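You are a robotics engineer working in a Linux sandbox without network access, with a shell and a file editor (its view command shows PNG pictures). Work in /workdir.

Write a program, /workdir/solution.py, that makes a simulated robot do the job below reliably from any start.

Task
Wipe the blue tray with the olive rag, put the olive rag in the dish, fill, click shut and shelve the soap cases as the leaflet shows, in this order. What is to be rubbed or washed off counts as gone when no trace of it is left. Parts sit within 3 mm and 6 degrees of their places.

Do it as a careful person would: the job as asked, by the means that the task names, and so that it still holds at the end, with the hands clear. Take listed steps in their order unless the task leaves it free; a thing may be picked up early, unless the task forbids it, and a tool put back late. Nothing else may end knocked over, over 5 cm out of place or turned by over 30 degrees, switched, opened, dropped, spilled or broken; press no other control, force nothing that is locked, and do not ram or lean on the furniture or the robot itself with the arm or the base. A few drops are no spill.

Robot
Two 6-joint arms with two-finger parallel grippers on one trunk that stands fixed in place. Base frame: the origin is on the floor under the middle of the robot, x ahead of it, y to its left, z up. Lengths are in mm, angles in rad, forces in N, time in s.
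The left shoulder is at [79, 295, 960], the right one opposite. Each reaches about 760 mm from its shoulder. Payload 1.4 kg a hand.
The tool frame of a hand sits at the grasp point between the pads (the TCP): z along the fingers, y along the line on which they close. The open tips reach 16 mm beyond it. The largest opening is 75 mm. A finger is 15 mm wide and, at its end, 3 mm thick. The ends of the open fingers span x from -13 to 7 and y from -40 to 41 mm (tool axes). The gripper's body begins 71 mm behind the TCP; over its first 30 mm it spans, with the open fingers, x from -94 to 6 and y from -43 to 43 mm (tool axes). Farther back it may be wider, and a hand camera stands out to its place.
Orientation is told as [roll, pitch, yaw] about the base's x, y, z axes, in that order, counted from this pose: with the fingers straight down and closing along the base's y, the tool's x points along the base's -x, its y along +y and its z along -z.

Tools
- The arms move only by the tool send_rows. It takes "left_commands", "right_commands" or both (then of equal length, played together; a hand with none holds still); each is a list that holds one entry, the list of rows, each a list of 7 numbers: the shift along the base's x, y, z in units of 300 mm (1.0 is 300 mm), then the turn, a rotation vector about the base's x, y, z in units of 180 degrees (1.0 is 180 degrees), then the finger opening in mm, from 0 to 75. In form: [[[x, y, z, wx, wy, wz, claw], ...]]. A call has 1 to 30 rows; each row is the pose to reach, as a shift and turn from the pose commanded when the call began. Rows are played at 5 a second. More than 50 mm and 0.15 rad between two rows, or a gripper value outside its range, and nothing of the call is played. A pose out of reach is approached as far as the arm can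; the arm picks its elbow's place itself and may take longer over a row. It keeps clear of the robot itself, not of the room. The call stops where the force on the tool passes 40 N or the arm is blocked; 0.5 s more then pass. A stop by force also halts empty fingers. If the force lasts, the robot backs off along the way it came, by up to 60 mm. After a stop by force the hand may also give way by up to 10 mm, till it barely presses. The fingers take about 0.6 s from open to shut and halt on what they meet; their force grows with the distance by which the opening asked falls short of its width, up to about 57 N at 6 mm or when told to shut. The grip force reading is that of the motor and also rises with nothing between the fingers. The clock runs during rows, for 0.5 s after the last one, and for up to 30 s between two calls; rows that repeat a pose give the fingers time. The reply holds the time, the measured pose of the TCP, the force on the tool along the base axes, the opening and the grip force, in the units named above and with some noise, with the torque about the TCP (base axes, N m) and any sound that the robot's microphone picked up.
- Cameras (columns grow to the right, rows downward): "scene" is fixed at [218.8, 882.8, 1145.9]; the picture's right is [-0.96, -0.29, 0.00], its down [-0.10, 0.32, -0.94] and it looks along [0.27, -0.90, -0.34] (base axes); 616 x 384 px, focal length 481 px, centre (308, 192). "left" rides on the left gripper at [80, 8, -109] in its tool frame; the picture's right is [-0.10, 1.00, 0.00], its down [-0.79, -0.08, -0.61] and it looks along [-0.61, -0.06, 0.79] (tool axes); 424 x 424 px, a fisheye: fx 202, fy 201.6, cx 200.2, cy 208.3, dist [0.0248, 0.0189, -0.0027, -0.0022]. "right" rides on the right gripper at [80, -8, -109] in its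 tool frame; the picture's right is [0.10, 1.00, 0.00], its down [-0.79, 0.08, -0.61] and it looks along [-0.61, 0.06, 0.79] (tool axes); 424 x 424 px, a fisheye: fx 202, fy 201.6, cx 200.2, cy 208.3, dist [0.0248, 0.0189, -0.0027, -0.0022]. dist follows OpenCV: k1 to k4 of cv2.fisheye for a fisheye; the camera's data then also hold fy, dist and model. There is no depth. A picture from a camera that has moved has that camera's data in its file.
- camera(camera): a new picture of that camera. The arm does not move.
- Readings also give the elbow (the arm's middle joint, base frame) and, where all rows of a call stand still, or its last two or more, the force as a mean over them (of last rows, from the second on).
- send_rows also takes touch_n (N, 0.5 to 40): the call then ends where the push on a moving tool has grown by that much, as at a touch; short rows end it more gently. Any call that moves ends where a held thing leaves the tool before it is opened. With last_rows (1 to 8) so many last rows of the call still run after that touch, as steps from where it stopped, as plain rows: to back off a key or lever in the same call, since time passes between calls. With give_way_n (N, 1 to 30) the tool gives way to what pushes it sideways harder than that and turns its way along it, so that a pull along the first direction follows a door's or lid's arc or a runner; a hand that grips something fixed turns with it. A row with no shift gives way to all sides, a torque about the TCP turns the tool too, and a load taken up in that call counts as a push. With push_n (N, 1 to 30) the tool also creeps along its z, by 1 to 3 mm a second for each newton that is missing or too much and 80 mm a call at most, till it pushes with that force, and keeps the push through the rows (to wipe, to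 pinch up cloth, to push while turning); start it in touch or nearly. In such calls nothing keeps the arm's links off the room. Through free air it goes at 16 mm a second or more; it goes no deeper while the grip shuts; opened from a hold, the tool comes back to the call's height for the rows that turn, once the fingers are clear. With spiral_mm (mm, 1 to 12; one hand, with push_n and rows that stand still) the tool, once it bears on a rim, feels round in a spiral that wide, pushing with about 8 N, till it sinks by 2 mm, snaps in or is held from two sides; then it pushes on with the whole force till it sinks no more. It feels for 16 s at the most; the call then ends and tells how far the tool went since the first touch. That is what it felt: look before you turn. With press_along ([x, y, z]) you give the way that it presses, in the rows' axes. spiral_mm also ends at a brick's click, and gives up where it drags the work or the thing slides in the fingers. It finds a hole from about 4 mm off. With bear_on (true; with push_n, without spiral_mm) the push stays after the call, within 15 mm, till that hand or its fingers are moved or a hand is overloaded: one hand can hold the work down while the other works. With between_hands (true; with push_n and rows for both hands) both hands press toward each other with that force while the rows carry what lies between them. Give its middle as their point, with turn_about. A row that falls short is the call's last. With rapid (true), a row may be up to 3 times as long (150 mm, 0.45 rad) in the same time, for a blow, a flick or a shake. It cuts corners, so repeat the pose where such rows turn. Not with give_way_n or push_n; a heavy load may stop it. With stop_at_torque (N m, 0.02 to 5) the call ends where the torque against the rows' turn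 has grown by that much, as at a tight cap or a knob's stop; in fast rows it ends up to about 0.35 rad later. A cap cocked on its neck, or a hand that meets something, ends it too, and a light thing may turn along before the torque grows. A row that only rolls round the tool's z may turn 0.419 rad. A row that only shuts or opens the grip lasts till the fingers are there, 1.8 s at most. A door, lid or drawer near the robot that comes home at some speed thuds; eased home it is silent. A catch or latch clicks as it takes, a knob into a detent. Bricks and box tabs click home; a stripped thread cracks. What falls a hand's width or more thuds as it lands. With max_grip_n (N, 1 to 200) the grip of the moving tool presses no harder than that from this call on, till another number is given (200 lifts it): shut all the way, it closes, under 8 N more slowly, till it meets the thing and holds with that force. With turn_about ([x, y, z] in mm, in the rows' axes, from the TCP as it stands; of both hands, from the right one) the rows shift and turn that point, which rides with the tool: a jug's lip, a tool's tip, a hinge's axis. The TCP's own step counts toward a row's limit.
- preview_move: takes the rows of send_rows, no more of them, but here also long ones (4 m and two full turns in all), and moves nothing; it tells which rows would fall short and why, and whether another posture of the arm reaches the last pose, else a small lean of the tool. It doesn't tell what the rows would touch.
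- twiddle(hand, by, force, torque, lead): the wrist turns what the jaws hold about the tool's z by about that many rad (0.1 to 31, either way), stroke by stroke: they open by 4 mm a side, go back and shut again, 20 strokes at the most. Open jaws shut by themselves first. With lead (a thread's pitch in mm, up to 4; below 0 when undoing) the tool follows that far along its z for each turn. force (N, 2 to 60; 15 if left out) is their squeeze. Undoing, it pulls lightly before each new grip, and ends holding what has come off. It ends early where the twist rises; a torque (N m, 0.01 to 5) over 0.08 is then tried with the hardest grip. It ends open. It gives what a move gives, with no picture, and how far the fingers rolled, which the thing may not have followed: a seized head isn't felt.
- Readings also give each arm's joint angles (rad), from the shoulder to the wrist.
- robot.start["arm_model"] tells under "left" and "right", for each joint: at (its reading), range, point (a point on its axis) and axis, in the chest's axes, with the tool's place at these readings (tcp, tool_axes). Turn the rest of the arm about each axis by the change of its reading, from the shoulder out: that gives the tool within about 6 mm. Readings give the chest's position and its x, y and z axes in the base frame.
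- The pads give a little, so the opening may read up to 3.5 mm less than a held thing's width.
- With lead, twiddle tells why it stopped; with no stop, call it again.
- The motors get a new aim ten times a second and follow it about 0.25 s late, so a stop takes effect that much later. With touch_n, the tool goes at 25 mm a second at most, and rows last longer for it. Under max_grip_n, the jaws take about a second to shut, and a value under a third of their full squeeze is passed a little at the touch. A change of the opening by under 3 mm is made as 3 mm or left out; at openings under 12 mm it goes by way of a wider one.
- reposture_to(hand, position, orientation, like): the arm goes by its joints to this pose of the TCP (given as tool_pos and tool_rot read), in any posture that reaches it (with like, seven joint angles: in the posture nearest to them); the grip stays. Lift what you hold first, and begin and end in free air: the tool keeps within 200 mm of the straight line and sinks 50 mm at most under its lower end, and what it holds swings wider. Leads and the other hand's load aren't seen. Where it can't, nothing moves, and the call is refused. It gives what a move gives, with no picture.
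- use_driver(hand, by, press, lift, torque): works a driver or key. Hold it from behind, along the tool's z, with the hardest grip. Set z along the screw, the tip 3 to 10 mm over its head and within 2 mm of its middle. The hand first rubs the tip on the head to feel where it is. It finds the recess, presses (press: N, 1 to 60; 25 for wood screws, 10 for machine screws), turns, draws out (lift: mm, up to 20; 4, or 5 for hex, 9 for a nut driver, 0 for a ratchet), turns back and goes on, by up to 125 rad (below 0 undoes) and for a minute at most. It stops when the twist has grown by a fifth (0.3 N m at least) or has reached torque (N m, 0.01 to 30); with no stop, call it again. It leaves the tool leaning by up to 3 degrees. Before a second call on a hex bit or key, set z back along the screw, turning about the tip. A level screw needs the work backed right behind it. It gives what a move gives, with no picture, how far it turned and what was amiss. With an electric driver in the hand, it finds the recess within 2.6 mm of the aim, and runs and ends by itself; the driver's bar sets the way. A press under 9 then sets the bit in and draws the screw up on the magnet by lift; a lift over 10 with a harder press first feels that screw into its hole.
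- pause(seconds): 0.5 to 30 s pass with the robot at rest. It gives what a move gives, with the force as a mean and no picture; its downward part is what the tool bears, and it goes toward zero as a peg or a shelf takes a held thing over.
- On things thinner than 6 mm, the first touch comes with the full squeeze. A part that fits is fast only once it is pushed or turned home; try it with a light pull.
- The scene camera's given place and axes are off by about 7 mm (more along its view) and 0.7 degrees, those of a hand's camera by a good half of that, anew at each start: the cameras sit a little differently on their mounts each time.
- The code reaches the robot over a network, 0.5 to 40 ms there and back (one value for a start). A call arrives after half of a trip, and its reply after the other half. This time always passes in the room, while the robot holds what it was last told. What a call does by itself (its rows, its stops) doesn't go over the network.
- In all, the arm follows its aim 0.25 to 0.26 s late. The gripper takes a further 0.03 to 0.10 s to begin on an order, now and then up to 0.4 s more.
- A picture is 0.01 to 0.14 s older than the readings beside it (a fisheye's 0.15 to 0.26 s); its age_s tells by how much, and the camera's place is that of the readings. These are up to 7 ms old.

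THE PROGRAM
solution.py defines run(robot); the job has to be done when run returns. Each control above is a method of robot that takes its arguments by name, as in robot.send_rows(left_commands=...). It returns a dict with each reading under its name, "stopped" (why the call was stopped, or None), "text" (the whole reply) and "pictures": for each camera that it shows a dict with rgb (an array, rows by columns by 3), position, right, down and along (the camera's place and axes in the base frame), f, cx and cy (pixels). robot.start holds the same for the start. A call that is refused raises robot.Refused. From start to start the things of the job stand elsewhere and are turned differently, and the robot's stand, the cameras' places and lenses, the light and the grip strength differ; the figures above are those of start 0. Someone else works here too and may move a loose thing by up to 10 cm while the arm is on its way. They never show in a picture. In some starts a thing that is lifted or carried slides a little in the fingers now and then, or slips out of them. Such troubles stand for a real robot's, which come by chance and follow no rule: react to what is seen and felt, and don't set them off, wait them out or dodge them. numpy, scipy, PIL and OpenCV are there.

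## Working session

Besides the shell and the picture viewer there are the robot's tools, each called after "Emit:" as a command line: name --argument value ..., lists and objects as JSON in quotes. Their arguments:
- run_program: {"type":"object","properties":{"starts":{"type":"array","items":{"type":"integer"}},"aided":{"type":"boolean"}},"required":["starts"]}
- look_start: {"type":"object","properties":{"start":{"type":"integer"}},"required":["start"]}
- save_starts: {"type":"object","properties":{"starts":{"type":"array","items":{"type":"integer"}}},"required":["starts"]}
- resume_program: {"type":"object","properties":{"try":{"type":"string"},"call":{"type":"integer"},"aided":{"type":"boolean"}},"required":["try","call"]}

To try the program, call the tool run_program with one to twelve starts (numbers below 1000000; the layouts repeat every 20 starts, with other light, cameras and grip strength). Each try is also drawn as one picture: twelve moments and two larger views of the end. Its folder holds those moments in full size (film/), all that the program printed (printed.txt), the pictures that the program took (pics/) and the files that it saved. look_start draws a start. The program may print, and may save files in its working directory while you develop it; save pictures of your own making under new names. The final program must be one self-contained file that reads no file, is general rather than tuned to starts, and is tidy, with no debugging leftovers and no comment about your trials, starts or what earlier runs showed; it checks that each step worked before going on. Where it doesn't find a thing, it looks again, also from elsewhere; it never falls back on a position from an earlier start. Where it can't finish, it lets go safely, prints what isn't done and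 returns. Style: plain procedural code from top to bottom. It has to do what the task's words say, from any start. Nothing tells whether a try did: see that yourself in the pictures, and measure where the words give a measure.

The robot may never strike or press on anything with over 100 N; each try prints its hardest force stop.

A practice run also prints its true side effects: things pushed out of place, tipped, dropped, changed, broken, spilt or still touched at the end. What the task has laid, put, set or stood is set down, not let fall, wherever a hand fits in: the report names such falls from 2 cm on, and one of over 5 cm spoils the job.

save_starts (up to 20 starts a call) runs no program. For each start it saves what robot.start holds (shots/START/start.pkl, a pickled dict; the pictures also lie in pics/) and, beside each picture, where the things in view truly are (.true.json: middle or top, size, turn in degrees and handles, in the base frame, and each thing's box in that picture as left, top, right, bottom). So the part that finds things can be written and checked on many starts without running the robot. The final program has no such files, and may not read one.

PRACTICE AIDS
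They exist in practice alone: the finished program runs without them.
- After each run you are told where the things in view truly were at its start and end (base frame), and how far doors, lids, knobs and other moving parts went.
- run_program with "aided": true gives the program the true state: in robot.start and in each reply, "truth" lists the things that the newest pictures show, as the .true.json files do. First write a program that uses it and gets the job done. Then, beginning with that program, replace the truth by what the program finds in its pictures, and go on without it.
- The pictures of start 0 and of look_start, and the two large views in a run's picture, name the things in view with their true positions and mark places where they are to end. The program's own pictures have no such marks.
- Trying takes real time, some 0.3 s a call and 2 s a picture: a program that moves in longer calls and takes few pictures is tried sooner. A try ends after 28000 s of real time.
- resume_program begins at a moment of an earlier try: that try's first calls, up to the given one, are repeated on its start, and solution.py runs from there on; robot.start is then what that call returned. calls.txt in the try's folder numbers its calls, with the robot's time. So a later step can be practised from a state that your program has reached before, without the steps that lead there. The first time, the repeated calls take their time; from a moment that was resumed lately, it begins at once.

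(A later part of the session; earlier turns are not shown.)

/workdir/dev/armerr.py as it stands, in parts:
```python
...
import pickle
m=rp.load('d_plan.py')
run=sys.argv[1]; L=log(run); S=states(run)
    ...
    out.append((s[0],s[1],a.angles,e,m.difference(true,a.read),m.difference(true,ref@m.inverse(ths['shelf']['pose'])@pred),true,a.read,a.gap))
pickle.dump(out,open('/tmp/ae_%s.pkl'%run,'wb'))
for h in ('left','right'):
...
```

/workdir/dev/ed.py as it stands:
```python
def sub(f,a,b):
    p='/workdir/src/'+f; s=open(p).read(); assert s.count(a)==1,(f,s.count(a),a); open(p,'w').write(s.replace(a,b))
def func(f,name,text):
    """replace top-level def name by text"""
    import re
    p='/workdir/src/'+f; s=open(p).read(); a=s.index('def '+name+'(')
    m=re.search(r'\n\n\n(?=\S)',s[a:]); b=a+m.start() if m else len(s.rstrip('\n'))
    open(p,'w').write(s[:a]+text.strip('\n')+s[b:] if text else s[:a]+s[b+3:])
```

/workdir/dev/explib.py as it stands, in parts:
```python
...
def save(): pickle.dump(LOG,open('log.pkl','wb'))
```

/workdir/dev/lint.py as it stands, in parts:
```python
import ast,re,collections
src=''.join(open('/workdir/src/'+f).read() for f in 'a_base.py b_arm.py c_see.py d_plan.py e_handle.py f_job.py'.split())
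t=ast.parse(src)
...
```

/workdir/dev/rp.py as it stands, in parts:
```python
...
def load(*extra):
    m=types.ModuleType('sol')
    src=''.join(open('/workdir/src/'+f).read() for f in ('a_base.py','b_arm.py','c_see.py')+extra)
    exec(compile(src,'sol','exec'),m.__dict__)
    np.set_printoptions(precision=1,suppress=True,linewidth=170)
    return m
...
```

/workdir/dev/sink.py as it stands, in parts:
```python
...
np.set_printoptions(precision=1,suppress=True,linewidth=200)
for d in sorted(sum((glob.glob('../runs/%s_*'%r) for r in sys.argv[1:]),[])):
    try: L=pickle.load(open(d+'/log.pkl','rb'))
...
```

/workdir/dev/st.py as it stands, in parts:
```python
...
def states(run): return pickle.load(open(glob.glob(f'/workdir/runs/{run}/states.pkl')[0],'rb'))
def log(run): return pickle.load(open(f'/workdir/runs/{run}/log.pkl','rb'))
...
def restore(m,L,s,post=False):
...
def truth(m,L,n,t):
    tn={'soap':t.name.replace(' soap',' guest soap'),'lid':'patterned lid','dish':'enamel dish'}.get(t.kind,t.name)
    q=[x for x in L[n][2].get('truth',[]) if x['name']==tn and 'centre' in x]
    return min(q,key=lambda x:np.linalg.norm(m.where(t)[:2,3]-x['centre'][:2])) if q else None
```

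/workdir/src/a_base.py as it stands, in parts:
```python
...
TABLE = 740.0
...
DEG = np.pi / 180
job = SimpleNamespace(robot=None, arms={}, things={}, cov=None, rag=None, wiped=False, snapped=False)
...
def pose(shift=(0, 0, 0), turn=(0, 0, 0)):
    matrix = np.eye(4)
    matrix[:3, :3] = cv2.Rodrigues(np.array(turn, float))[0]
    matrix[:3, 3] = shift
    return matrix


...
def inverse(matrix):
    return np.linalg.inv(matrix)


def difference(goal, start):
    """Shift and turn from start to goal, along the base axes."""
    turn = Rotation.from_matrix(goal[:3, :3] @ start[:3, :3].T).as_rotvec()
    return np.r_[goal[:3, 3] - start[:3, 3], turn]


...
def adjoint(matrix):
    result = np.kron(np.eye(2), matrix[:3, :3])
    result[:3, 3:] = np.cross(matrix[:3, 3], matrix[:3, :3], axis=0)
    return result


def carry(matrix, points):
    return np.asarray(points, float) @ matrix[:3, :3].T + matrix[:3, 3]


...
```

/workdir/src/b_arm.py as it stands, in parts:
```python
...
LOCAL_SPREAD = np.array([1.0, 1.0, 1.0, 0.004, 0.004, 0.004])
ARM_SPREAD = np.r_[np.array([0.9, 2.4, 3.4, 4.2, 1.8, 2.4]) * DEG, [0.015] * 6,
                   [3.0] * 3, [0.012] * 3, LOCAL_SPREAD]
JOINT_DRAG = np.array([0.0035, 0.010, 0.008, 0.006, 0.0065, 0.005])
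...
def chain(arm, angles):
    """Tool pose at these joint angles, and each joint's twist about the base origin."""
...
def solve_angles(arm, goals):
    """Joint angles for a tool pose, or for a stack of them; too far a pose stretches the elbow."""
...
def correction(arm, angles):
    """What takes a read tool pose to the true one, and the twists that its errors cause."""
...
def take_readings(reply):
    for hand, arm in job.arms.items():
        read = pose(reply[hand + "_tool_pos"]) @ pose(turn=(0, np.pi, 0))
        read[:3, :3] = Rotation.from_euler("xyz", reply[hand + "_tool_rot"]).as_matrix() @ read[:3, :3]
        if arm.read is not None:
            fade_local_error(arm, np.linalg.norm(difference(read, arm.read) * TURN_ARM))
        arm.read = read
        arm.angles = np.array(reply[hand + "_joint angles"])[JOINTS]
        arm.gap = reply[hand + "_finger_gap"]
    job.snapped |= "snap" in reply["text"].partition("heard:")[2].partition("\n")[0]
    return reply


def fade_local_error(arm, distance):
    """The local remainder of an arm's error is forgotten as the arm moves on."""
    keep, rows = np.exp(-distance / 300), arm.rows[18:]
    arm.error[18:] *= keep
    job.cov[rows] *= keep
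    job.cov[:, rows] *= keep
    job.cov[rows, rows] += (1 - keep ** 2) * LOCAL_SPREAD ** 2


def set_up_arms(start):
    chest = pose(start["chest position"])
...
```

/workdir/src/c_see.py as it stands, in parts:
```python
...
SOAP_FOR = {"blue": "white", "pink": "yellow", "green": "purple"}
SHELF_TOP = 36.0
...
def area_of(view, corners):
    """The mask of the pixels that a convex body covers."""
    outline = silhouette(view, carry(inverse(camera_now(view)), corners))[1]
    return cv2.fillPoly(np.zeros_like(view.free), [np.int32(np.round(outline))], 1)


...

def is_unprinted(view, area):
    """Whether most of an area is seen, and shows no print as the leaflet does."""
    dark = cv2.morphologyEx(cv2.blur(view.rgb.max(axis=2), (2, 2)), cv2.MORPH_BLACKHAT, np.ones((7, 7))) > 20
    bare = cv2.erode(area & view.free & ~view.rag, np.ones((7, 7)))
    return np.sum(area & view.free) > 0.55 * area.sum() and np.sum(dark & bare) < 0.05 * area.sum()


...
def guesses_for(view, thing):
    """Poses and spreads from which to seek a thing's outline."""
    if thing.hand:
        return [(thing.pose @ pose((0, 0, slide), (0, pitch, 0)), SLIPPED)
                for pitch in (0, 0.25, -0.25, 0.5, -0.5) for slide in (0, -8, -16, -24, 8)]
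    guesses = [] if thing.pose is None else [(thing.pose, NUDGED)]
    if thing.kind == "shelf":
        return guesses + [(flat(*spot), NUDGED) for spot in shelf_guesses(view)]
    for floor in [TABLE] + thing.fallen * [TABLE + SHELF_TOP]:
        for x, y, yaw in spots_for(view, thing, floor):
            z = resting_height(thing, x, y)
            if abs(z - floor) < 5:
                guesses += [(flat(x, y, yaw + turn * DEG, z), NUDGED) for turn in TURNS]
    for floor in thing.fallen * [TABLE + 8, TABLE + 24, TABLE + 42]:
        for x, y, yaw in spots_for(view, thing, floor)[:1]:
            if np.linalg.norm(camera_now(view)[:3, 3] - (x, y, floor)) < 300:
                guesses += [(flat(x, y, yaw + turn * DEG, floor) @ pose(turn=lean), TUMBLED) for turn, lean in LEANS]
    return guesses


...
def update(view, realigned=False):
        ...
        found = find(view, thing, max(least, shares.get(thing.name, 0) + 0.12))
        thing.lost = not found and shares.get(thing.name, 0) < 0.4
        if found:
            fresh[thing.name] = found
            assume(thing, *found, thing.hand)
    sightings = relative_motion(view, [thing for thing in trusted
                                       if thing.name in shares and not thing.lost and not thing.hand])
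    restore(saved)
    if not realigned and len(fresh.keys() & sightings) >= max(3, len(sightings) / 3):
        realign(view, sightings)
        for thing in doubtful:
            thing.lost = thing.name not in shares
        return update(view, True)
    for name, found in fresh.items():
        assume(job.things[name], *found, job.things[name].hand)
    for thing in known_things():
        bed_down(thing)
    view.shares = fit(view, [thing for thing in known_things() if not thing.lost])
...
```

```bash
cd /workdir/dev; cat > ae2.py <<'EOF'
from st import *
import pickle
m=rp.load('d_plan.py')
np.set_printoptions(precision=2,suppress=True,linewidth=200)
def maptrue(run,L,S):
    # rigid 2D fit of the surveyed map to the truth
    P=[];Q=[]
    tr=sum((L[s[0]][2].get('truth',[]) for s in S[:9]),[])
    for n,(T,h,k) in S[10][4].items():
        tn={'soap':n.replace(' soap',' guest soap'),'lid':'patterned lid'}.get(k,n)
        c=[t['centre'][:2] for t in tr if t['name']==tn and 'centre' in t and k!='dish']
        if c:
            q=min(c,key=lambda c:np.linalg.norm(T[:2,3]-c))
            if np.linalg.norm(T[:2,3]-q)<35: P.append(T[:2,3]);Q.append(q)
    P=np.array(P)@[1,1j];Q=np.array(Q)@[1,1j]
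    z=np.sum((Q-Q.mean())*np.conj(P-P.mean())); a=np.angle(z); t=Q.mean()-np.exp(1j*a)*P.mean()
    print(run,'map off',np.round(P.mean()-Q.mean(),1),'yaw %.2f scale %.3f res %.1f'%(-np.degrees(a),np.sum(abs(P-P.mean())**2)/abs(z),abs(np.exp(1j*a)*P+t-Q).max()))
    return m.pose((t.real,t.imag,0),(0,0,a))
ALL=[]
for run in sys.argv[1:]:
    L=log(run);S=states(run); restore(m,L,S[10]); G=maptrue(run,L,S)
    out=pickle.load(open('/tmp/ae_%s.pkl'%run,'rb'))
    for h in ('left','right'):
        a=m.job.arms[h]; o=[x for x in out if x[1]==h]
        e=np.degrees([m.solve_angles(a,G@x[6])-m.solve_angles(a,x[7]) for x in o]); q=np.array([x[2] for x in o])
        loc=np.array([m.difference(m.inverse(x[7])@G@x[6],np.eye(4)) for x in o]); loc[:,3:]=np.degrees(loc[:,3:])
        print('  ',h,'joint',np.median(e,0),'sd',e.std(0),'| tool',np.median(loc,0),'sd',loc.std(0))
        ALL.append((run,h,vars(a),[(x[0],x[2],x[7],G@x[6],x[8]) for x in o]))
pickle.dump(ALL,open('/tmp/ae_all.pkl','wb'))
EOF
python3 ae2.py 026_start{100,101,102,103,104,106,107,108,109} | cut -c1-220
```

```text
026_start100 map off (3.1-5.6j) yaw -0.15 scale 1.003 res 1.4
   left joint [-0.44 -2.65  4.39 -4.17 -1.11  1.62] sd [0.25 0.61 1.34 0.72 0.3  0.31] | tool [-0.12 -0.73 -1.14  1.83 -1.72 -2.25] sd [0.89 1.33 1.48 0.66 1.18 0.24]
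   right joint [ 0.88  0.7  -1.27  0.75  2.17 -4.99] sd [0.19 0.65 1.   0.54 0.27 0.31] | tool [-0.56 -1.27  0.99  1.56 -0.54 -5.83] sd [1.3  2.31 1.78 0.4  0.84 0.2 ]
026_start101 map off (4.2+1.7j) yaw 0.80 scale 1.003 res 1.6
   left joint [ 0.16  0.87 -1.31  1.48  1.35  0.56] sd [0.21 0.39 0.75 0.5  0.3  0.2 ] | tool [-0.07  1.47  1.53 -1.33  0.61 -0.35] sd [2.81 1.78 1.25 0.29 0.93 0.26]
   right joint [ 0.98 -2.34  4.36 -4.98  1.35 -1.48] sd [0.31 1.19 2.12 1.09 0.28 0.26] | tool [-1.3   4.88 -0.05 -0.06 -2.75 -2.13] sd [1.73 2.84 2.53 0.64 0.17 0.25]
026_start102 map off (-0.9-1.7j) yaw -0.32 scale 1.004 res 2.1
   left joint [ 0.38 -0.81  1.67 -1.87  0.52 -1.59] sd [0.2  0.39 0.71 0.44 0.22 0.31] | tool [-0.94 -0.27 -0.06 -0.22 -1.19  1.93] sd [0.81 1.19 1.49 0.4  0.14 0.16]
   right joint [-0.52  0.32 -0.32  0.93 -0.11  1.3 ] sd [0.21 0.45 0.97 0.62 0.4  0.27] | tool [ 0.28 -2.94  1.01  0.4   0.66  1.72] sd [2.77 2.23 1.98 0.55 0.51 0.25]
026_start103 map off (-6.6+1.5j) yaw 0.83 scale 1.003 res 1.1
   left joint [-1.99  4.18 -5.95  7.5  -2.13 -3.5 ] sd [0.87 0.72 1.47 1.05 0.19 0.75] | tool [ 4.04 10.5   4.42 -0.7   5.84  2.26] sd [7.66 7.47 3.18 2.18 0.88 0.72]
   right joint [-0.34 -0.92  1.74 -1.39 -0.63  0.22] sd [0.2  1.43 2.76 1.34 0.13 0.25] | tool [ 0.6  -1.39 -0.95 -0.53 -0.24  0.58] sd [3.47 2.6  2.04 0.16 0.3  0.22]
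026_start104 map off (3-2.8j) yaw -0.59 scale 1.004 res 2.0
   left joint [ 1.09 -3.58  5.52 -6.05  1.33  1.05] sd [0.56 0.66 1.86 1.09 0.27 0.44] | tool [-0.72 -3.85 -2.17  0.05 -3.89 -0.28] sd [3.25 3.43 3.53 1.53 0.6  0.38]
   right joint [-0.97  1.8  -2.41  2.46 -0.98 -3.25] sd [0.29 0.66 1.15 0.65 0.2  0.43] | tool [ 1.73 -7.43  4.63 -0.17  1.74 -2.41] sd [3.02 3.44 3.41 0.98 0.42 0.62]
026_start106 map off (0.7-1.4j) yaw 0.52 scale 1.004 res 1.5
   left joint [-0.92  1.81 -2.86  3.3  -0.6  -2.66] sd [0.26 0.89 1.75 1.08 0.22 0.32] | tool [ 0.44  7.18  1.48 -0.53  2.23  2.09] sd [3.09 2.27 2.57 0.97 0.49 0.5 ]
   right joint [ 0.19 -1.08  2.06 -1.85  0.69  0.71] sd [0.18 0.61 1.22 0.67 0.39 0.13] | tool [ 0.49 -0.02  0.01  0.33 -1.    0.57] sd [0.93 1.   1.66 0.37 0.16 0.18]
026_start107 map off (-19-3.2j) yaw -0.71 scale 1.004 res 2.1
   left joint [ 0.09  4.16 -6.83  6.64  3.07  0.41] sd [0.46 1.14 2.23 1.48 0.26 0.41] | tool [ 1.87  6.58  5.97 -4.05  2.91  0.19] sd [7.75 4.19 2.42 0.59 2.73 0.42]
   right joint [-2.15  5.58 -8.3  10.36 -1.35 -2.26] sd [1.16 0.53 1.17 1.21 0.38 1.09] | tool [ 16.01 -14.38   6.5    0.28   7.56  -0.83] sd [13.87  9.09  4.66  3.23  2.04  1.3 ]
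026_start108 map off (-4.7-3.5j) yaw -0.27 scale 1.005 res 2.0
   left joint [-1.48  0.59 -0.89  1.29 -3.33 -3.35] sd [0.17 0.25 0.47 0.39 0.19 0.16] | tool [1.22 6.44 1.46 1.9  2.59 2.03] sd [1.62 2.04 1.76 0.95 0.99 0.29]
   right joint [-0.56  2.35 -4.01  3.99  0.01 -0.72] sd [0.53 0.69 1.35 0.78 0.23 0.64] | tool [ 0.27 -6.01  4.46  0.92  2.   -0.33] sd [3.46 5.6  1.6  1.38 0.56 0.58]
026_start109 map off (-0.8-1.9j) yaw -0.36 scale 1.003 res 2.0
   left joint [ 0.43 -1.42  2.39 -2.66  0.89  0.37] sd [0.19 0.52 1.1  0.56 0.25 0.24] | tool [-0.15 -1.25 -0.5  -0.14 -1.65 -0.04] sd [0.74 0.95 1.2  0.47 0.13 0.15]
   right joint [-0.27  1.3  -1.73  1.85  0.72 -1.49] sd [0.24 0.42 0.68 0.44 0.35 0.38] | tool [ 0.21 -6.24  3.54  1.32  0.88 -1.33] sd [1.85 2.95 2.38 0.59 0.46 0.37]
```

```bash
cd /workdir/dev; cat > ae3.py <<'EOF'
from st import *
import pickle
from scipy.optimize import least_squares
m=rp.load('d_plan.py')
np.set_printoptions(precision=1,suppress=True,linewidth=200)
ALL=pickle.load(open('/tmp/ae_all.pkl','rb'))
W=np.array([1,1,1,250,250,250])
def fitit(a,D,sp):
    idx=np.nonzero(sp)[0]
    def res(x):
        a.error=np.zeros(24); a.error[idx]=x*sp[idx]
        return np.r_[np.concatenate([m.difference(m.correction(a,q)[0]@r,t)*W for _,q,r,t,g in D]),x]
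    s=least_squares(res,np.zeros(len(idx)),loss='soft_l1',f_scale=2); r=res(s.x)[:-len(idx)].reshape(-1,6)
    return a.error.copy(),np.sqrt((r**2).mean(0))
for run,h,a,D in ALL:
    a=m.SimpleNamespace(**a); D=D[::3]
    e0,r0=fitit(a,D,np.r_[[.2]*6,[0]*18])
    e,r=fitit(a,D,np.r_[[.2]*6,[0]*6,[50]*3,[0]*9])
    e2,r2=fitit(a,D,np.r_[[.2]*6,[0.05]*6,[50]*3,[0.05]*3,[0]*6])
    print(run[-3:],h[0],'zeros only %.1f'%np.linalg.norm(r0),'| +shift %.1f'%np.linalg.norm(r),np.degrees(e[:6]),e[12:15],'| all %.1f'%np.linalg.norm(r2),100*e2[6:12],np.degrees(e2[15:17]))
EOF
python3 ae3.py | cut -c1-200
```

```text
100 l zeros only 3.8 | +shift 2.2 [-0.2 -0.4  0.5 -2.4 -1.1  1.9] [-7.3  6.1 -0. ] | all 1.7 [-0.3  0.3 -0.6 -1.   0.3 -0.1] [ 0.1 -0.7]
100 r zeros only 3.6 | +shift 3.0 [ 0.7 -0.9  0.6  0.6  2.2 -5.2] [ 3.6  3.9 -6.1] | all 1.4 [ 0.1 -0.4 -1.1 -1.2 -1.2 -0.3] [-0.  -1.3]
101 l zeros only 3.2 | +shift 2.5 [ 0.7  0.  -0.   1.1  1.5  1. ] [ 5.1  2.6 -0.7] | all 1.5 [ 0.2  0.9 -0.2 -0.5  0.2  0.2] [-0.2 -1.2]
101 r zeros only 5.4 | +shift 2.9 [-0.1  0.3  0.6 -3.6  0.9 -2.5] [-11.8   3.4   4.6] | all 1.2 [ 0.   0.  -0.7 -0.9 -1.  -0.1] [-0.2 -0.8]
102 l zeros only 2.7 | +shift 2.3 [ 0.   0.2  0.5 -1.9  0.3 -2. ] [-4.8 -0.7  3.5] | all 1.6 [-0.7  0.2  0.1 -0.3  0.5 -0.3] [ 0.  -0.8]
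102 r zeros only 3.9 | +shift 2.9 [ 0.3 -0.4  1.2  0.2  0.1  2.1] [ 6.8 -3.9  1.4] | all 1.3 [ 0.2 -0.1 -1.  -1.4 -0.6 -0.2] [-0.  -1.4]
103 l zeros only 8.4 | +shift 5.6 [-0.   0.3 -0.1  5.7 -1.8 -1.7] [21.8  5.  -3.3] | all 4.8 [-0.6 -0.1 -0.8 -0.6 -0.7  0.3] [-0.3 -0.4]
103 r zeros only 5.7 | +shift 4.9 [-0.5  0.7 -0.4 -0.9 -0.7  0.1] [-5.1 -1.3  4. ] | all 4.4 [ 0.  -0.5 -0.9 -0.7 -0.3 -0.3] [-0.1 -0.5]
104 l zeros only 6.5 | +shift 3.5 [ 0.   0.7  0.1 -4.9  1.2  0. ] [-17.7  -0.6   7.7] | all 2.8 [ 1.2  1.6 -0.6 -1.  -0.4  0.1] [-0.3 -0.6]
104 r zeros only 4.4 | +shift 3.1 [-0.4  1.1  1.  -0.1 -0.9 -2.7] [ 8.1 -0.7  8.7] | all 1.6 [ 0.3 -0.2 -1.  -1.2 -0.8 -0.2] [-0.2 -1.1]
106 l zeros only 4.1 | +shift 2.2 [-0.1  0.2 -0.2  2.4 -0.6 -2. ] [ 8.6  2.6 -0.4] | all 1.7 [ 0.7  0.9 -0.1 -0.6 -1.1  0.3] [-0.4 -1.1]
106 r zeros only 3.5 | +shift 3.4 [ 0.2 -0.2  0.7 -1.3  0.6  0.7] [-2.1 -1.2  1.2] | all 1.2 [-0.1 -0.3 -0.9 -1.1 -1.8 -0.3] [-0.1 -1.3]
107 l zeros only 5.7 | +shift 3.8 [ 0.6  1.4 -1.8  4.5  3.2  0.8] [10.5 -1.1 -1.2] | all 2.5 [-0.9  1.  -0.7 -1.   0.2 -0. ] [-0.5 -1.1]
107 r zeros only 11.4 | +shift 9.8 [ 0.6  1.8 -1.6  7.9 -0.9  0.3] [ 26.5 -10.3  -2.1] | all 8.1 [ 0.1 -0.2 -2.2 -1.5 -0.1  0.3] [-0.2 -0.6]
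108 l zeros only 2.6 | +shift 2.1 [-0.9  0.2  0.3  0.6 -3.2 -2.7] [4.4 3.5 1.5] | all 1.5 [-0.2  0.9 -0.2 -1.  -0.4  0. ] [-0.1 -0.8]
108 r zeros only 6.0 | +shift 2.7 [0.3 0.3 0.9 1.5 0.3 0.1] [12.3 -2.6  3.3] | all 1.2 [ 0.1 -0.2 -0.7 -0.4  0.5 -0. ] [ 0.  -0.7]
109 l zeros only 3.2 | +shift 1.9 [-0.1  0.3 -0.1 -1.8  0.7 -0.1] [-7.8 -0.5  1.8] | all 1.2 [-0.3  0.4 -0.3 -0.8 -0.8 -0.3] [-0.2 -1.5]
109 r zeros only 4.3 | +shift 3.3 [ 0.3  0.3  0.6  0.6  0.8 -0.8] [ 7.2 -1.3  1.8] | all 1.2 [-0.   0.3 -0.5 -0.7 -0.4 -0.4] [-0.2 -1.2]
```

```bash
cd /workdir/dev; cat > ae4.py <<'EOF'
from st import *
import pickle,os
m=rp.load('d_plan.py')
ALL=[]
for d in sorted(sum((glob.glob('../runs/%s_*'%r) for r in sys.argv[1:]),[])):
    run=os.path.basename(d)
    try: L=log(run);S=states(run)
    except Exception: continue
    D={'left':[],'right':[]}; A={}
    for s in S[1:]:
        tr=L[s[0]][2].get('truth') or []; P=[];Q=[];w=[]
        for n,(T,h,k) in s[4].items():
            if h or k in('dish','shelf') or s[5].get(n,0)<0.85: continue
            tn={'soap':n.replace(' soap',' guest soap'),'lid':'patterned lid'}.get(k,n)
            c=[t['centre'][:2] for t in tr if t['name']==tn and 'centre' in t]
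            if c:
                q=min(c,key=lambda c:np.linalg.norm(T[:2,3]-c))
                if np.linalg.norm(T[:2,3]-q)<35: P.append(T[:2,3]);Q.append(q);w.append(np.linalg.norm(T[:3,3]-s[2][:3,3])**-2)
        if len(P)<3: continue
        w=np.array(w)/np.sum(w); P=np.array(P)@[1,1j];Q=np.array(Q)@[1,1j]; pm,qm=w@P,w@Q
        a=np.angle(np.sum(w*(Q-qm)*np.conj(P-pm))); t=qm-np.exp(1j*a)*pm
        if np.sqrt(w@abs(np.exp(1j*a)*P+t-Q)**2)>1.8: continue
        try: arm=pickle.loads(s[6])[0][s[1]]
        except Exception: continue
        A[s[1]]=arm
        D[s[1]].append((s[0],arm['angles'],arm['read'],m.pose((t.real,t.imag,0),(0,0,a))@s[3],arm['gap']))
    for h in A:
        if len(D[h])>15: ALL.append((run,h,A[h],D[h]))
print(len(ALL),[len(a[3]) for a in ALL])
pickle.dump(ALL,open('ae_all.pkl','wb'))
EOF
python3 ae4.py 020 021 022 023 024 025 026; cat > ae5.py <<'EOF'
from st import *
import pickle
from scipy.optimize import least_squares
m=rp.load('d_plan.py')
np.set_printoptions(precision=1,suppress=True,linewidth=200)
ALL=pickle.load(open('ae_all.pkl','rb'))
W=np.array([1,1,1,250,250,250])
def fitit(a,D,sp):
    idx=np.nonzero(sp)[0]
    def res(x):
        a.error=np.zeros(24); a.error[idx]=x*sp[idx]
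        return np.r_[np.concatenate([m.difference(m.correction(a,q)[0]@r,t)*W for _,q,r,t,g in D]),x]
    s=least_squares(res,np.zeros(len(idx))); r=res(s.x)[:-len(idx)].reshape(-1,6)
    return a.error.copy(),np.sqrt((r**2).mean(0))
E=[];seen=set()
for run,h,a,D in sorted(ALL,key=lambda x:(int(x[0].split('start')[1])%20,x[1],-len(x[3]))):
    st_=int(run.split('start')[1])
    if (st_,h) in seen: continue
    seen.add((st_,h))
    a=m.SimpleNamespace(**a); K=[D[0]]
    for d in D[1:]:
        if min(np.abs(d[1]-k[1]).max() for k in K)>0.08: K.append(d)
    e,r=fitit(a,K,np.r_[[.03]*3,[.1]*3,[0.02]*6,[30,15,15],[0.02]*3,[0]*6])
    tip=m.difference(m.correction(a,m.MID_ANGLES)[0]@m.chain(a,m.MID_ANGLES)[0],m.chain(a,m.MID_ANGLES)[0])[:3]
    E.append(np.r_[e[:18],tip,a.side])
    if st_%20 in (3,4,7,8): print(st_,h[0],len(K),'%.1f'%np.linalg.norm(r),np.degrees(e[:6]),e[12:15],np.degrees(e[15:18]),tip)
E=np.array(E); np.save('ae_E.npy',E); U=np.r_[[57.3]*6,[100]*6,1,1,1,[57.3]*3,1,1,1,1]
for s in (1,-1):
    print('mean',(E[E[:,-1]==s]*U).mean(0)); print('sd  ',(E[E[:,-1]==s]*U).std(0))
print('max ',abs(E*U).max(0))
EOF
python3 ae5.py | cut -c1-200
```

```text
74 [32, 87, 54, 68, 30, 150, 23, 69, 52, 46, 30, 49, 38, 55, 18, 76, 63, 29, 65, 60, 77, 26, 29, 139, 38, 87, 71, 52, 38, 46, 16, 56, 48, 53, 90, 101, 19, 21, 101, 73, 59, 124, 175, 48, 106, 19, 32, 101, 42, 56, 57, 84, 29, 28, 49, 72, 35, 56, 43, 67, 44, 41, 46, 63, 21, 27, 25, 77, 36, 66, 33, 43, 38, 80]
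3 l 22 2.5 [-0.1 -0.1  0.8  5.4 -1.6 -1.7] [24.5  4.1 -5. ] [-0.1 -0.4  0. ] [-1.3  9.6 -7.5]
23 l 23 1.6 [-0.3  0.2  0.3  5.6 -1.8 -1.9] [22.6  2.7 -5.1] [-0.2 -0.4  0.1] [-1.9  9.5 -7.3]
103 l 22 3.0 [ 0.1  0.6  0.2  5.4 -1.3 -1.6] [22.9  5.3 -3.6] [-0.4 -0.3 -0. ] [-1.8  9.  -8.1]
23 r 31 1.4 [-0.3  0.3  0.1 -0.4 -1.   0.3] [-2.1 -0.5 -1.4] [-0.1 -0.7 -0.2] [-0.3 -1.3  1. ]
3 r 27 1.4 [-0.3  0.1  0.2 -0.4 -0.9  0. ] [-2.5 -0.4 -1.1] [-0.1 -0.5 -0.1] [-1.1 -1.2  1.6]
103 r 26 1.3 [-0.3 -0.1  0.4 -0.5 -0.9  0.4] [-2.  -0.4 -1.8] [-0.2 -0.5 -0.1] [-1.1 -1.   1.7]
24 l 37 2.7 [-0.  -0.8  1.8 -4.7  1.2  0.1] [-13.4  -3.    0.7] [-0.1 -0.3  0. ] [-0.5 -3.   5.3]
104 l 23 2.3 [ 0.1 -0.4  1.4 -4.5  1.2  0.1] [-13.6  -2.3   1.4] [-0.3 -0.4 -0. ] [-0.4 -3.6  5.4]
24 r 45 1.8 [-0.5 -0.   0.3  2.1 -1.6 -2.7] [ 7.6  1.6 -5.7] [-0.3 -1.  -0.2] [-0.1 -5.2 -1.3]
104 r 34 1.5 [-0.5  0.   0.4  2.1 -1.6 -2.6] [ 8.4  1.3 -5.9] [-0.3 -1.1 -0.2] [-0.  -5.2 -1.5]
27 l 21 2.4 [ 0.5  1.  -0.4  4.4  2.9  0.8] [15.  -3.4 -5.6] [-0.2 -1.1 -0.2] [-0.6  3.9 -4.9]
107 l 17 2.3 [ 0.7  1.  -0.1  4.2  2.9  1.2] [16.5 -1.2 -5. ] [-0.2 -1.2 -0.3] [-0.4  3.5 -4.6]
7 l 16 2.4 [ 0.3  1.6 -0.9  4.2  2.8  0.6] [12.6 -3.7 -4.6] [-0.2 -1.3 -0.1] [-0.3  4.6 -4.7]
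107 r 36 4.4 [-0.2 -0.3  0.3  8.4 -1.3 -0.5] [ 27.1  -2.1 -12.1] [-0.1 -0.5 -0.1] [ -7.7 -11.7 -10.9]
7 r 36 4.8 [-0.3  1.  -1.   8.4 -1.3 -0.7] [21.4 -1.7 -9.3] [-0.1 -0.6 -0.1] [ -8.7 -11.7 -11.1]
27 r 41 4.7 [-0.4 -0.1 -0.   8.5 -1.5 -0.8] [ 25.3  -1.5 -12.9] [-0.1 -0.5 -0.2] [ -8.  -12.7 -11. ]
8 l 26 1.5 [-0.7 -0.   0.6  0.9 -3.5 -3. ] [ 5.5  2.6 -3. ] [-0.1 -0.6  0.3] [-0.1  5.  -0.5]
28 l 30 1.6 [-0.6  0.6 -0.1  1.1 -3.5 -2.6] [ 4.8  4.1 -2.7] [-0.2 -0.8  0.3] [ 0.3  4.5 -0.8]
108 l 20 1.3 [-0.6  0.5 -0.1  1.3 -3.3 -2.8] [ 4.6  2.8 -2.4] [-0.2 -0.6  0.3] [-0.1  4.8 -0.5]
28 r 44 1.5 [ 0.  -0.1  0.1  2.8 -0.2  0. ] [10.4 -1.6 -5.9] [-0.  -0.6  0. ] [-0.9 -4.3 -2.1]
8 r 30 1.3 [ 0.  -0.1  0.   2.9 -0.   0.1] [10.2 -0.9 -5.1] [-0.2 -0.6  0. ] [-1.1 -4.2 -2.2]
108 r 26 1.5 [ 0.1 -0.1  0.2  2.9  0.1  0.2] [11.3 -1.3 -6. ] [ 0.  -0.7  0.1] [-1.  -3.6 -2.4]
mean [-0.1  0.4  0.3  1.  -0.5 -0.8 -0.4  0.6 -0.4 -0.9 -0.1 -0.3  4.7  0.9 -2.6 -0.1 -0.8  0.  -0.4  3.  -1.1  1. ]
sd   [ 0.3  0.6  0.6  2.8  1.8  2.3  0.3  0.6  0.3  0.4  0.9  0.3 10.3  3.1  3.3  0.2  0.3  0.1  1.   3.4  3.5  0. ]
mean [-0.1  0.2  0.1  1.6 -0.3 -0.6 -0.2  0.6 -0.5 -0.8 -0.3 -0.2  4.8  0.4 -4.8 -0.2 -0.8 -0.  -1.4 -3.  -1.1 -1. ]
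sd   [0.2 0.4 0.5 2.9 1.  1.6 0.3 0.3 0.6 0.3 0.8 0.3 9.4 1.9 3.  0.1 0.3 0.1 2.3 3.6 4.  0. ]
max  [ 0.7  1.6  1.8  8.5  3.5  5.6  1.1  2.6  2.5  2.   2.8  1.4 27.1  9.  12.9  0.5  1.6  0.3  8.7 12.7 11.1  1. ]
```

```bash
cd /workdir/dev; cat > ae6.py <<'EOF'
from st import *
import pickle
from scipy.optimize import least_squares
m=rp.load('d_plan.py')
np.set_printoptions(precision=1,suppress=True,linewidth=200)
ALL=pickle.load(open('ae_all.pkl','rb'))
lay,h=int(sys.argv[1]),sys.argv[2]
X=[x for x in ALL if int(x[0].split('start')[1])%20==lay and x[1]==h]
print([ (x[0],x[2]['chest'][:3,3]) for x in X])
run,h,a,D=max(X,key=lambda x:len(x[3])); a=m.SimpleNamespace(**a)
K=[D[0]]
for d in D[1:]:
    if min(np.abs(d[1]-k[1]).max() for k in K)>0.17: K.append(d)
def res(x):
    a.error=np.zeros(24); a.error[3:6]=x[:3]; a.error[16]=x[3]; a.error[9]=-0.008
    return np.concatenate([m.difference(t,m.correction(a,q)[0]@r)[3:]*250 for _,q,r,t,g in K])
s=least_squares(res,np.zeros(4)); res(s.x); print(np.degrees(s.x))
for n,q,r,t,g in sorted(K,key=lambda k:k[1][0]):
    d=m.difference(t,m.correction(a,q)[0]@r)
    print(n,np.round(q*57.3).astype(int),r[:3,3].astype(int),'err',m.difference(t,r)[:3],'rest',d[:3],np.degrees(d[3:]))
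EOF
python3 ae6.py 7 right | cut -c1-200
```

```text
[('021_start7', array([  0. ,  -0.1, 960.2])), ('025_start27', array([  0.3,   0.1, 960.1])), ('026_start107', array([  0.1,  -0.1, 959.9]))]
[ 8.3 -1.2 -0.2 -0.8]
210 [-18  51  64  48  88 -21] [ 536 -463  832] err [-12.6  13.2  -9.1] rest [ 18.5  -0.9 -13. ] [0.1 0.5 0.3]
590 [-11  22 131  10  89 -16] [ 363 -369  768] err [-0.8  6.8 -6.1] rest [32.1 -3.6 -8.1] [-0.2 -0.7 -0.1]
584 [-11  14 127  24  89 -16] [ 362 -366  822] err [-1.3  6.9 -6.9] rest [32.  -3.2 -9.5] [-0.3 -0.6 -0.1]
140 [ -9  44  92  27  89 -12] [ 501 -375  774] err [-7.7  5.1 -6.9] rest [ 25.1  -3.9 -10.4] [ 0.  -0.2 -0. ]
111 [-9 39 86 37 90 -4] [ 507 -371  831] err [-8.5  6.  -7.2] rest [ 24.9  -2.7 -10.7] [-0.1  0.   0.2]
131 [-9 48 67 51 92  1] [ 529 -375  839] err [-13.3   7.1  -6.4] rest [ 19.8  -1.5 -13.1] [0.1 0.7 0.3]
18 [ 1 29 75 56 90  1] [ 501 -291  951] err [-9.1 -0.9 -8.5] rest [ 26.   -3.7 -10.4] [-0.1 -0.1 -0.2]
27 [ 1 20 97 50 91  1] [ 423 -295  902] err [-2.7 -0.2 -3.6] rest [32.1 -2.9 -9.5] [-0.2 -0.3 -0. ]
107 [ 3 38 89 37 94 16] [ 503 -275  829] err [-8.5 -2.9 -7. ] rest [ 26.   -4.5 -10.9] [-0.  -0.1 -0. ]
526 [  8  17 123  23  93  10] [ 383 -255  821] err [-2.2 -7.1 -6.8] rest [32.6 -5.5 -9.3] [ 0.  -0.6 -0.2]
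532 [  8  25 127  12  93  10] [ 384 -253  768] err [-1.4 -7.4 -6.1] rest [33.1 -5.6 -8.7] [-0.  -0.6 -0.3]
598 [ 22  27 110  32 100  66] [ 408 -148  815] err [ -1.4 -15.2  -7.1] rest [31.9 -5.3 -9.9] [-0.1 -0.3 -0.5]
21 [22 31 77 41 95  8] [ 521 -118  943] err [ -2.7 -13.7 -16.8] rest [ 30.   -4.1 -11.9] [-0.2  0.1  0.1]
469 [ 23  23 114  26  93  12] [ 391 -159  821] err [ -1.  -14.3  -8.1] rest [ 32.1  -3.5 -10.8] [ 0.2 -0.3  0.2]
419 [ 25  37  87  44 100  71] [458 -97 834] err [ -2.  -15.8  -9.6] rest [ 30.6  -3.8 -12.8] [-0.   0.1  0.1]
448 [ 27  42  93  34 100  71] [451 -88 783] err [ -0.6 -18.5  -9. ] rest [ 31.1  -5.6 -12. ] [-0. -0. -0.]
416 [28 47 69 50 91  1] [479 -83 842] err [ -7.3 -17.1  -7.7] rest [ 24.3  -4.  -13.6] [-0.1  0.3 -0. ]
24 [34 36 80 42 94 14] [454 -36 883] err [  3.5 -22.8 -12.7] rest [ 34.   -6.2 -12.5] [-0.   0.  -0.1]
379 [ 36  35  98  34 121  79] [442 -81 821] err [  3.2 -22.2 -12.1] rest [ 32.   -4.7 -11.5] [-0.   0.2 -0. ]
80 [41 48 68 51 91  1] [417   9 841] err [  2.  -25.5  -8.2] rest [ 29.6  -5.1 -13.5] [-0.1  0.3 -0.1]
149 [41 43 83 37 90 -3] [410   3 820] err [  6.3 -27.1 -10.3] rest [ 33.8  -6.4 -12.7] [ 0.   0.1 -0.1]
578 [50 65 39 60 92  5] [404 110 829] err [ -8.3 -27.  -13.9] rest [ 15.5  -2.6 -17.2] [-0.5  0.8  0.2]
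228 [52 60 50 52 92  6] [388 120 825] err [  1.1 -29.4 -13.8] rest [ 24.   -4.  -15.5] [-0.2  0.5  0.4]
```

```bash
cd /workdir/dev; cat > ae7.py <<'EOF'
from st import *
import pickle
m=rp.load('d_plan.py'); DEG=m.DEG
np.set_printoptions(precision=1,suppress=True,linewidth=200)
ALL=pickle.load(open('ae_all.pkl','rb'))
def sim(a,D,sp,tip_sd,grow,extra):
    n=24+3; a.error=np.zeros(24); ex=np.zeros(3)
    tw=m.correction(a,m.MID_ANGLES)[1]; tip=(m.adjoint(m.pose(-m.chain(a,m.MID_ANGLES)[0][:3,3]))@tw)[:3]
    P=np.eye(n)*extra**2+1e-9*np.eye(n); P[:24,:24]=np.linalg.inv(np.diag(sp**-2.)+tip.T@tip/tip_sd**2); P[25,25]/=6;P[26,26]/=6
    last=None; out=[]
    for _,q,r,t,g in D:
        if last is not None:
            k=np.exp(-np.linalg.norm(m.difference(r,last)*m.TURN_ARM)/300); rows=np.arange(18,24)
            ls=m.LOCAL_SPREAD.copy(); ls[:3]=np.hypot(ls[:3],grow*np.linalg.norm(a.error[12:15]))
            a.error[18:]*=k;P[rows]*=k;P[:,rows]*=k;P[rows,rows]+=(1-k*k)*ls**2
        last=r; x0=np.r_[a.error,ex]; x=x0.copy(); f=max(1.7-q[2],0)
        for it in range(3):
            a.error=x[:24].copy(); ex=x[24:]
            fix,tw=m.correction(a,q); p=m.pose(ex*f)@fix@r
            H=np.c_[m.adjoint(m.pose(-p[:3,3]))@tw,np.eye(6,3)*f]; y=m.difference(t,p)
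            S=H@P@H.T+np.diag([.6,.6,.6,.003,.003,.004])**2
            if it==0: out.append((np.linalg.norm(y[:3]),np.sqrt(y@np.linalg.solve(S,y))))
            K=P@H.T@np.linalg.inv(S); x=x0+K@(y+H@(x-x0))
        a.error=x[:24].copy(); ex=x[24:]; P=P-K@H@P
    return np.array(out)
new=np.r_[np.array([0.5,0.9,1.0,4.2,2.0,2.6])*DEG,[0.01]*6,[15,5,6],[0.005,0.017,0.005],m.LOCAL_SPREAD]
for name,args in (('old',(m.ARM_SPREAD,6,0,0)),('new',(new,6,0,0)),('grow',(new,6,0.12,0)),('extra',(new,6,0,6)),('both',(new,6,0.08,6))):
    R=[(run[9:]+h[0],sim(m.SimpleNamespace(**a),D,*args)) for run,h,a,D in ALL]
    o=np.vstack([x[4:] for _,x in R])
    print(name,'pos rms %.2f p99 %.1f max %.1f | maha rms %.2f p99 %.1f max %.1f'%(np.sqrt((o[:,0]**2).mean()),np.percentile(o[:,0],99),o[:,0].max(),np.sqrt((o[:,1]**2).mean()),np.percentile(o[:,1],99),o[:,1].max()),'first %.1f'%max(x[:4,1].max() for _,x in R),[(n,round(x[4:,0].max(),1).item(),round(x[4:,1].max(),1).item()) for n,x in sorted(R,key=lambda r:-r[1][4:,0].max())[:5]])
EOF
python3 ae7.py | cut -c1-250
```

```text
old pos rms 1.51 p99 4.6 max 17.3 | maha rms 1.63 p99 4.6 max 14.2 first 4.9 [('27r', 17.3, 14.2), ('3l', 14.1, 8.7), ('7r', 13.2, 11.4), ('24l', 10.8, 8.2), ('103l', 10.7, 7.1)]
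new pos rms 1.50 p99 4.6 max 17.9 | maha rms 1.61 p99 4.6 max 14.7 first 6.0 [('27r', 17.9, 14.7), ('7r', 13.8, 11.9), ('3l', 13.1, 8.3), ('24l', 11.8, 9.0), ('24l', 10.9, 8.3)]
grow pos rms 1.52 p99 4.9 max 18.2 | maha rms 1.31 p99 3.4 max 6.2 first 4.5 [('27r', 18.2, 5.5), ('7r', 15.2, 5.2), ('3l', 12.8, 3.6), ('24l', 12.0, 6.2), ('24l', 11.1, 5.7)]
extra pos rms 1.39 p99 3.8 max 14.0 | maha rms 1.48 p99 3.7 max 7.7 first 4.0 [('3l', 14.0, 7.7), ('24l', 11.8, 7.0), ('24l', 10.8, 6.5), ('103l', 10.8, 6.1), ('104l', 10.7, 6.4)]
both pos rms 1.41 p99 4.0 max 13.8 | maha rms 1.33 p99 3.2 max 5.7 first 3.6 [('3l', 13.8, 4.5), ('24l', 12.0, 5.7), ('103l', 11.1, 3.7), ('24l', 11.0, 5.3), ('104l', 10.8, 5.3)]
```

```bash
cd /workdir/dev; python3 ae6.py 3 left | cut -c1-130 | sed 's/err.*rest/rest/'; python3 ae6.py 4 left | cut -c1-130| sed 's/err.*rest/rest/'
```

```text
[('020_start3', array([ -0.2,  -0.3, 960.1])), ('023_start23', array([  0. ,  -0. , 960.1])), ('026_start103', array([  0.2,  -0.1
[ 5.9 -1.8 -1.6 -0.4]
13 [ 0 20 98 52 92  2] [417 304 903] rest [24.1  4.2 -6.3] [-0.1  0.1 -0.1]
333 [  5  11 142 -14 110  25] [426 308 826] rest [24.   2.9 -4.4] [ 0.2 -0.1  0.1]
784 [13 45 69 36 92  2] [586 178 878] rest [19.9  5.7 -7.8] [0.1 0.1 0.2]
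208 [ 22  31 103  32  96  27] [426 151 817] rest [23.3  4.  -6.4] [-0.1  0.  -0.1]
214 [ 22  37 107  22  96  27] [425 151 763] rest [24.5  4.8 -5. ] [-0.1 -0.2  0. ]
235 [ 22  26 112  35 101  83] [398 151 813] rest [23.7  4.4 -6.4] [-0.  -0.1  0. ]
7 [22 29 80 41 95  8] [508 126 940] rest [24.8  5.6 -6.6] [ 0.   0.2 -0. ]
787 [25 45 71 23 92  3] [588  63 881] rest [23.5  6.7 -7.9] [ 0.1 -0.1  0.3]
62 [25 29 93 52 92  3] [394 145 867] rest [25.3  6.3 -6. ] [-0.1 -0.1  0.3]
10 [33 36 80 43 95 15] [453  48 879] rest [25.6  6.7 -6.7] [-0.   0.  -0.1]
175 [38 40 90 35 95 21] [402  27 804] rest [24.7  4.8 -6.3] [-0.2 -0.  -0.2]
66 [40 43 71 61 92  3] [388  27 869] rest [26.8  6.2 -6.8] [-0.2  0.   0.1]
420 [46 55 59 54 99 51] [411 -69 825] rest [26.   7.4 -7.5] [-0.   0.1 -0. ]
435 [47 46 79 42 97 31] [375 -40 812] rest [26.1  7.  -8. ] [-0. -0.  0.]
365 [ 50  69  40  31 112  30] [ 499 -166  823] rest [16.1  5.4 -9.8] [ 0.5  0.2 -0.1]
[('023_start24', array([  0.2,  -0. , 960.1])), ('024_start24', array([  0.2,  -0. , 960.1])), ('026_start104', array([ -0.1,  -0.
[-3.5  1.   0.2 -0.7]
108 [ -9  25 111  49  89   0] [338 341 829] rest [-15.3  -1.4  -0.7] [ 0.4 -0.7  0. ]
13 [ 0 24 93 62 89  0] [390 299 900] rest [-15.2  -2.2  -1.5] [ 0.  -0.1 -0.3]
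31 [ 1 32 71 61 89  0] [494 293 944] rest [-15.6  -2.   -1.8] [-0.1  0.1 -0.1]
1298 [ 3 38 84 62 89  0] [418 281 851] rest [-14.8  -1.8  -2.7] [ 0.  -0.4 -0.1]
1359 [ 9 50 68 67 89  0] [457 232 833] rest [-15.5  -3.3  -3. ] [-0.  -0.1 -0.5]
1325 [ 10  36  96  44  86 -20] [427 240 811] rest [-15.6  -2.   -1.8] [-0.1 -0.2 -0. ]
296 [17 45 80 50 91 14] [458 170 809] rest [-16.7  -3.5  -2.2] [ 0.1 -0.1 -0.3]
52 [19 53 54 77 89  0] [455 157 867] rest [-15.9  -1.   -2.6] [0.1 0.1 0.1]
97 [21 55 58 66 89  0] [475 139 832] rest [-16.3  -1.7  -3. ] [-0.  0. -0.]
7 [21 34 73 52 93  9] [493 134 924] rest [-15.8  -1.5  -2.3] [-0.1 -0.  -0. ]
314 [ 27  39 100  40  97  57] [382 116 773] rest [-15.7  -1.6  -1.1] [ 0.  -0.2 -0.2]
400 [29 48 71 66 89 -1] [405 105 834] rest [-15.5  -1.5  -3.3] [-0.2 -0.3 -0. ]
1075 [31 57 47 72 94 31] [460  46 858] rest [-16.7  -1.1  -4.2] [0.2 0.  0.1]
56 [32 67 27 85 89  0] [459  50 867] rest [-7.   2.3 -8.4] [0.2 0.5 0.4]
10 [32 40 76 54 92 12] [429  65 865] rest [-15.5  -0.9  -2.1] [-0.1 -0.1  0. ]
153 [33 55 58 56 89  0] [468  32 831] rest [-15.9  -1.   -2.9] [-0.   0.1  0.1]
157 [33 63 45 56 89 -1] [501   8 820] rest [-15.8  -0.5  -5. ] [ 0.1  0.3 -0. ]
826 [40 59 58 27 89 -1] [515 -88 821] rest [-16.7  -1.3  -4.1] [-0.   0.1  0.5]
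537 [41 62 52 63 90 12] [412 -18 799] rest [-18.3  -2.3  -3.8] [ 0.1 -0.1 -0.2]
520 [42 69 33 73 93 28] [427 -40 821] rest [-11.3   1.4  -6.9] [0.2 0.3 0.2]
421 [42 72 36 39 87 -1] [ 510 -117  796] rest [-14.4  -0.2  -7.3] [ 0.1  0.5 -0.2]
170 [42 63 35 66 89  0] [449 -60 860] rest [-12.3   1.7  -6. ] [0.2 0.4 0.2]
```

```bash
cd /workdir; cat > /tmp/e6.py <<'EOF'
import sys; sys.path.insert(0,'dev')
from ed import *
B='b_arm.py'; C='c_see.py'
sub(B,'''ARM_SPREAD = np.r_[np.array([0.9, 2.4, 3.4, 4.2, 1.8, 2.4]) * DEG, [0.015] * 6,
                   [3.0] * 3, [0.012] * 3, LOCAL_SPREAD]''','''ARM_SPREAD = np.r_[np.array([0.6, 1.2, 1.4, 4.4, 2.0, 2.6]) * DEG, [0.012] * 6,
                   [15, 5, 6], [0.006, 0.017, 0.006], LOCAL_SPREAD]''')
func(B,'fade_local_error','''
def fade_local_error(arm, distance):
    """The local remainder of an arm's error, which grows with the rest, is forgotten as the arm moves on."""
    keep, rows = np.exp(-distance / 300), arm.rows[18:]
    spread = np.hypot(LOCAL_SPREAD, np.linalg.norm(arm.error[12:15]) * np.array([0.13] * 3 + [0] * 3))
    arm.error[18:] *= keep
    job.cov[rows] *= keep
    job.cov[:, rows] *= keep
    job.cov[rows, rows] += (1 - keep ** 2) * spread ** 2
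''')
sub(C,'''    if not realigned and len(fresh.keys() & sightings) >= max(3, len(sightings) / 3):
''','''    shifted = fresh.keys() & sightings
    if not realigned and ("shelf" in shifted or len(shifted) >= max(3, len(sightings) / 3)):
''')
sub(C,'''    for floor in [TABLE] + thing.fallen * [TABLE + SHELF_TOP]:''','''    for floor in [TABLE] + (thing.fallen or thing.kind == "case") * [TABLE + SHELF_TOP]:''')
sub(C,'''def is_unprinted(view, area):''','''def foot_colour(view, case):
    """The colour of the tray under a case's lid, or None if too little of it is seen."""
    _, lid, foot = (area_of(view, carry(case.pose, piece.points)) for piece in case.parts)
    strip = (foot & view.free) > lid
    if strip.sum() < 25:
        return None
    contrast, colour = max((np.median(view.contrast[colour][strip]), colour) for colour in SOAP_FOR)
    return colour if contrast > 0.25 * np.median(view.rgb[strip]) else None


def is_unprinted(view, area):''')
EOF
python3 /tmp/e6.py; cd dev; cat > fc.py <<'EOF'
from st import *
import collections
m=rp.load('d_plan.py')
for run in sys.argv[1:]:
    L=log(run);S=states(run); c=collections.Counter(); bad=[]
    for s in S:
        if not any(k=='case' and not h and s[5].get(n,0)>0.6 for n,(T,h,k) in s[4].items()): continue
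        v=restore(m,L,s); m.camera_now=lambda view,s=s:s[2]
        for n,(T,h,k) in s[4].items():
            if k=='case' and not h and s[5].get(n,0)>0.6:
                t=m.job.things[n]; t.pose=T; r=m.foot_colour(v,t)
                key='none' if r is None else 'ok' if r==t.colour else 'BAD'; c[t.colour[0]+('S' if T[2,3]>760 else 'T'),key]+=1
                if key=='BAD': bad.append((s[0],n,r))
    print(run,' '.join(f'{a}:{c[a,"ok"]}/{c[a,"none"]}' for a in sorted({k[0] for k in c})),bad)
EOF
python3 fc.py 026_start{100,101,102,103,104,106,108,109} 025_start28 | cut -c1-220
```

```text
026_start100 bS:51/5 bT:23/5 gS:19/1 gT:8/10 pS:49/0 pT:13/3 []
026_start101 bS:24/0 bT:18/5 gS:5/0 gT:11/0 pS:15/0 pT:15/1 []
026_start102 bS:33/0 bT:15/4 gS:9/1 gT:11/1 pS:26/0 pT:14/1 []
026_start103 bS:15/2 bT:25/1 gS:5/0 gT:4/1 pS:15/0 pT:8/0 []
026_start104 bS:26/0 bT:42/0 gS:5/0 gT:11/5 pS:21/0 pT:17/0 []
026_start106 bS:25/0 bT:26/0 gS:4/1 gT:12/0 pS:14/0 pT:15/3 []
026_start108 bS:21/2 bT:25/1 gS:5/0 gT:3/1 pS:11/0 pT:7/1 []
026_start109 bS:35/0 bT:37/1 gS:5/0 gT:18/21 pS:11/0 pT:24/3 []
025_start28 bS:23/3 bT:34/1 gS:5/0 gT:6/1 pS:11/0 pT:28/2 []
```

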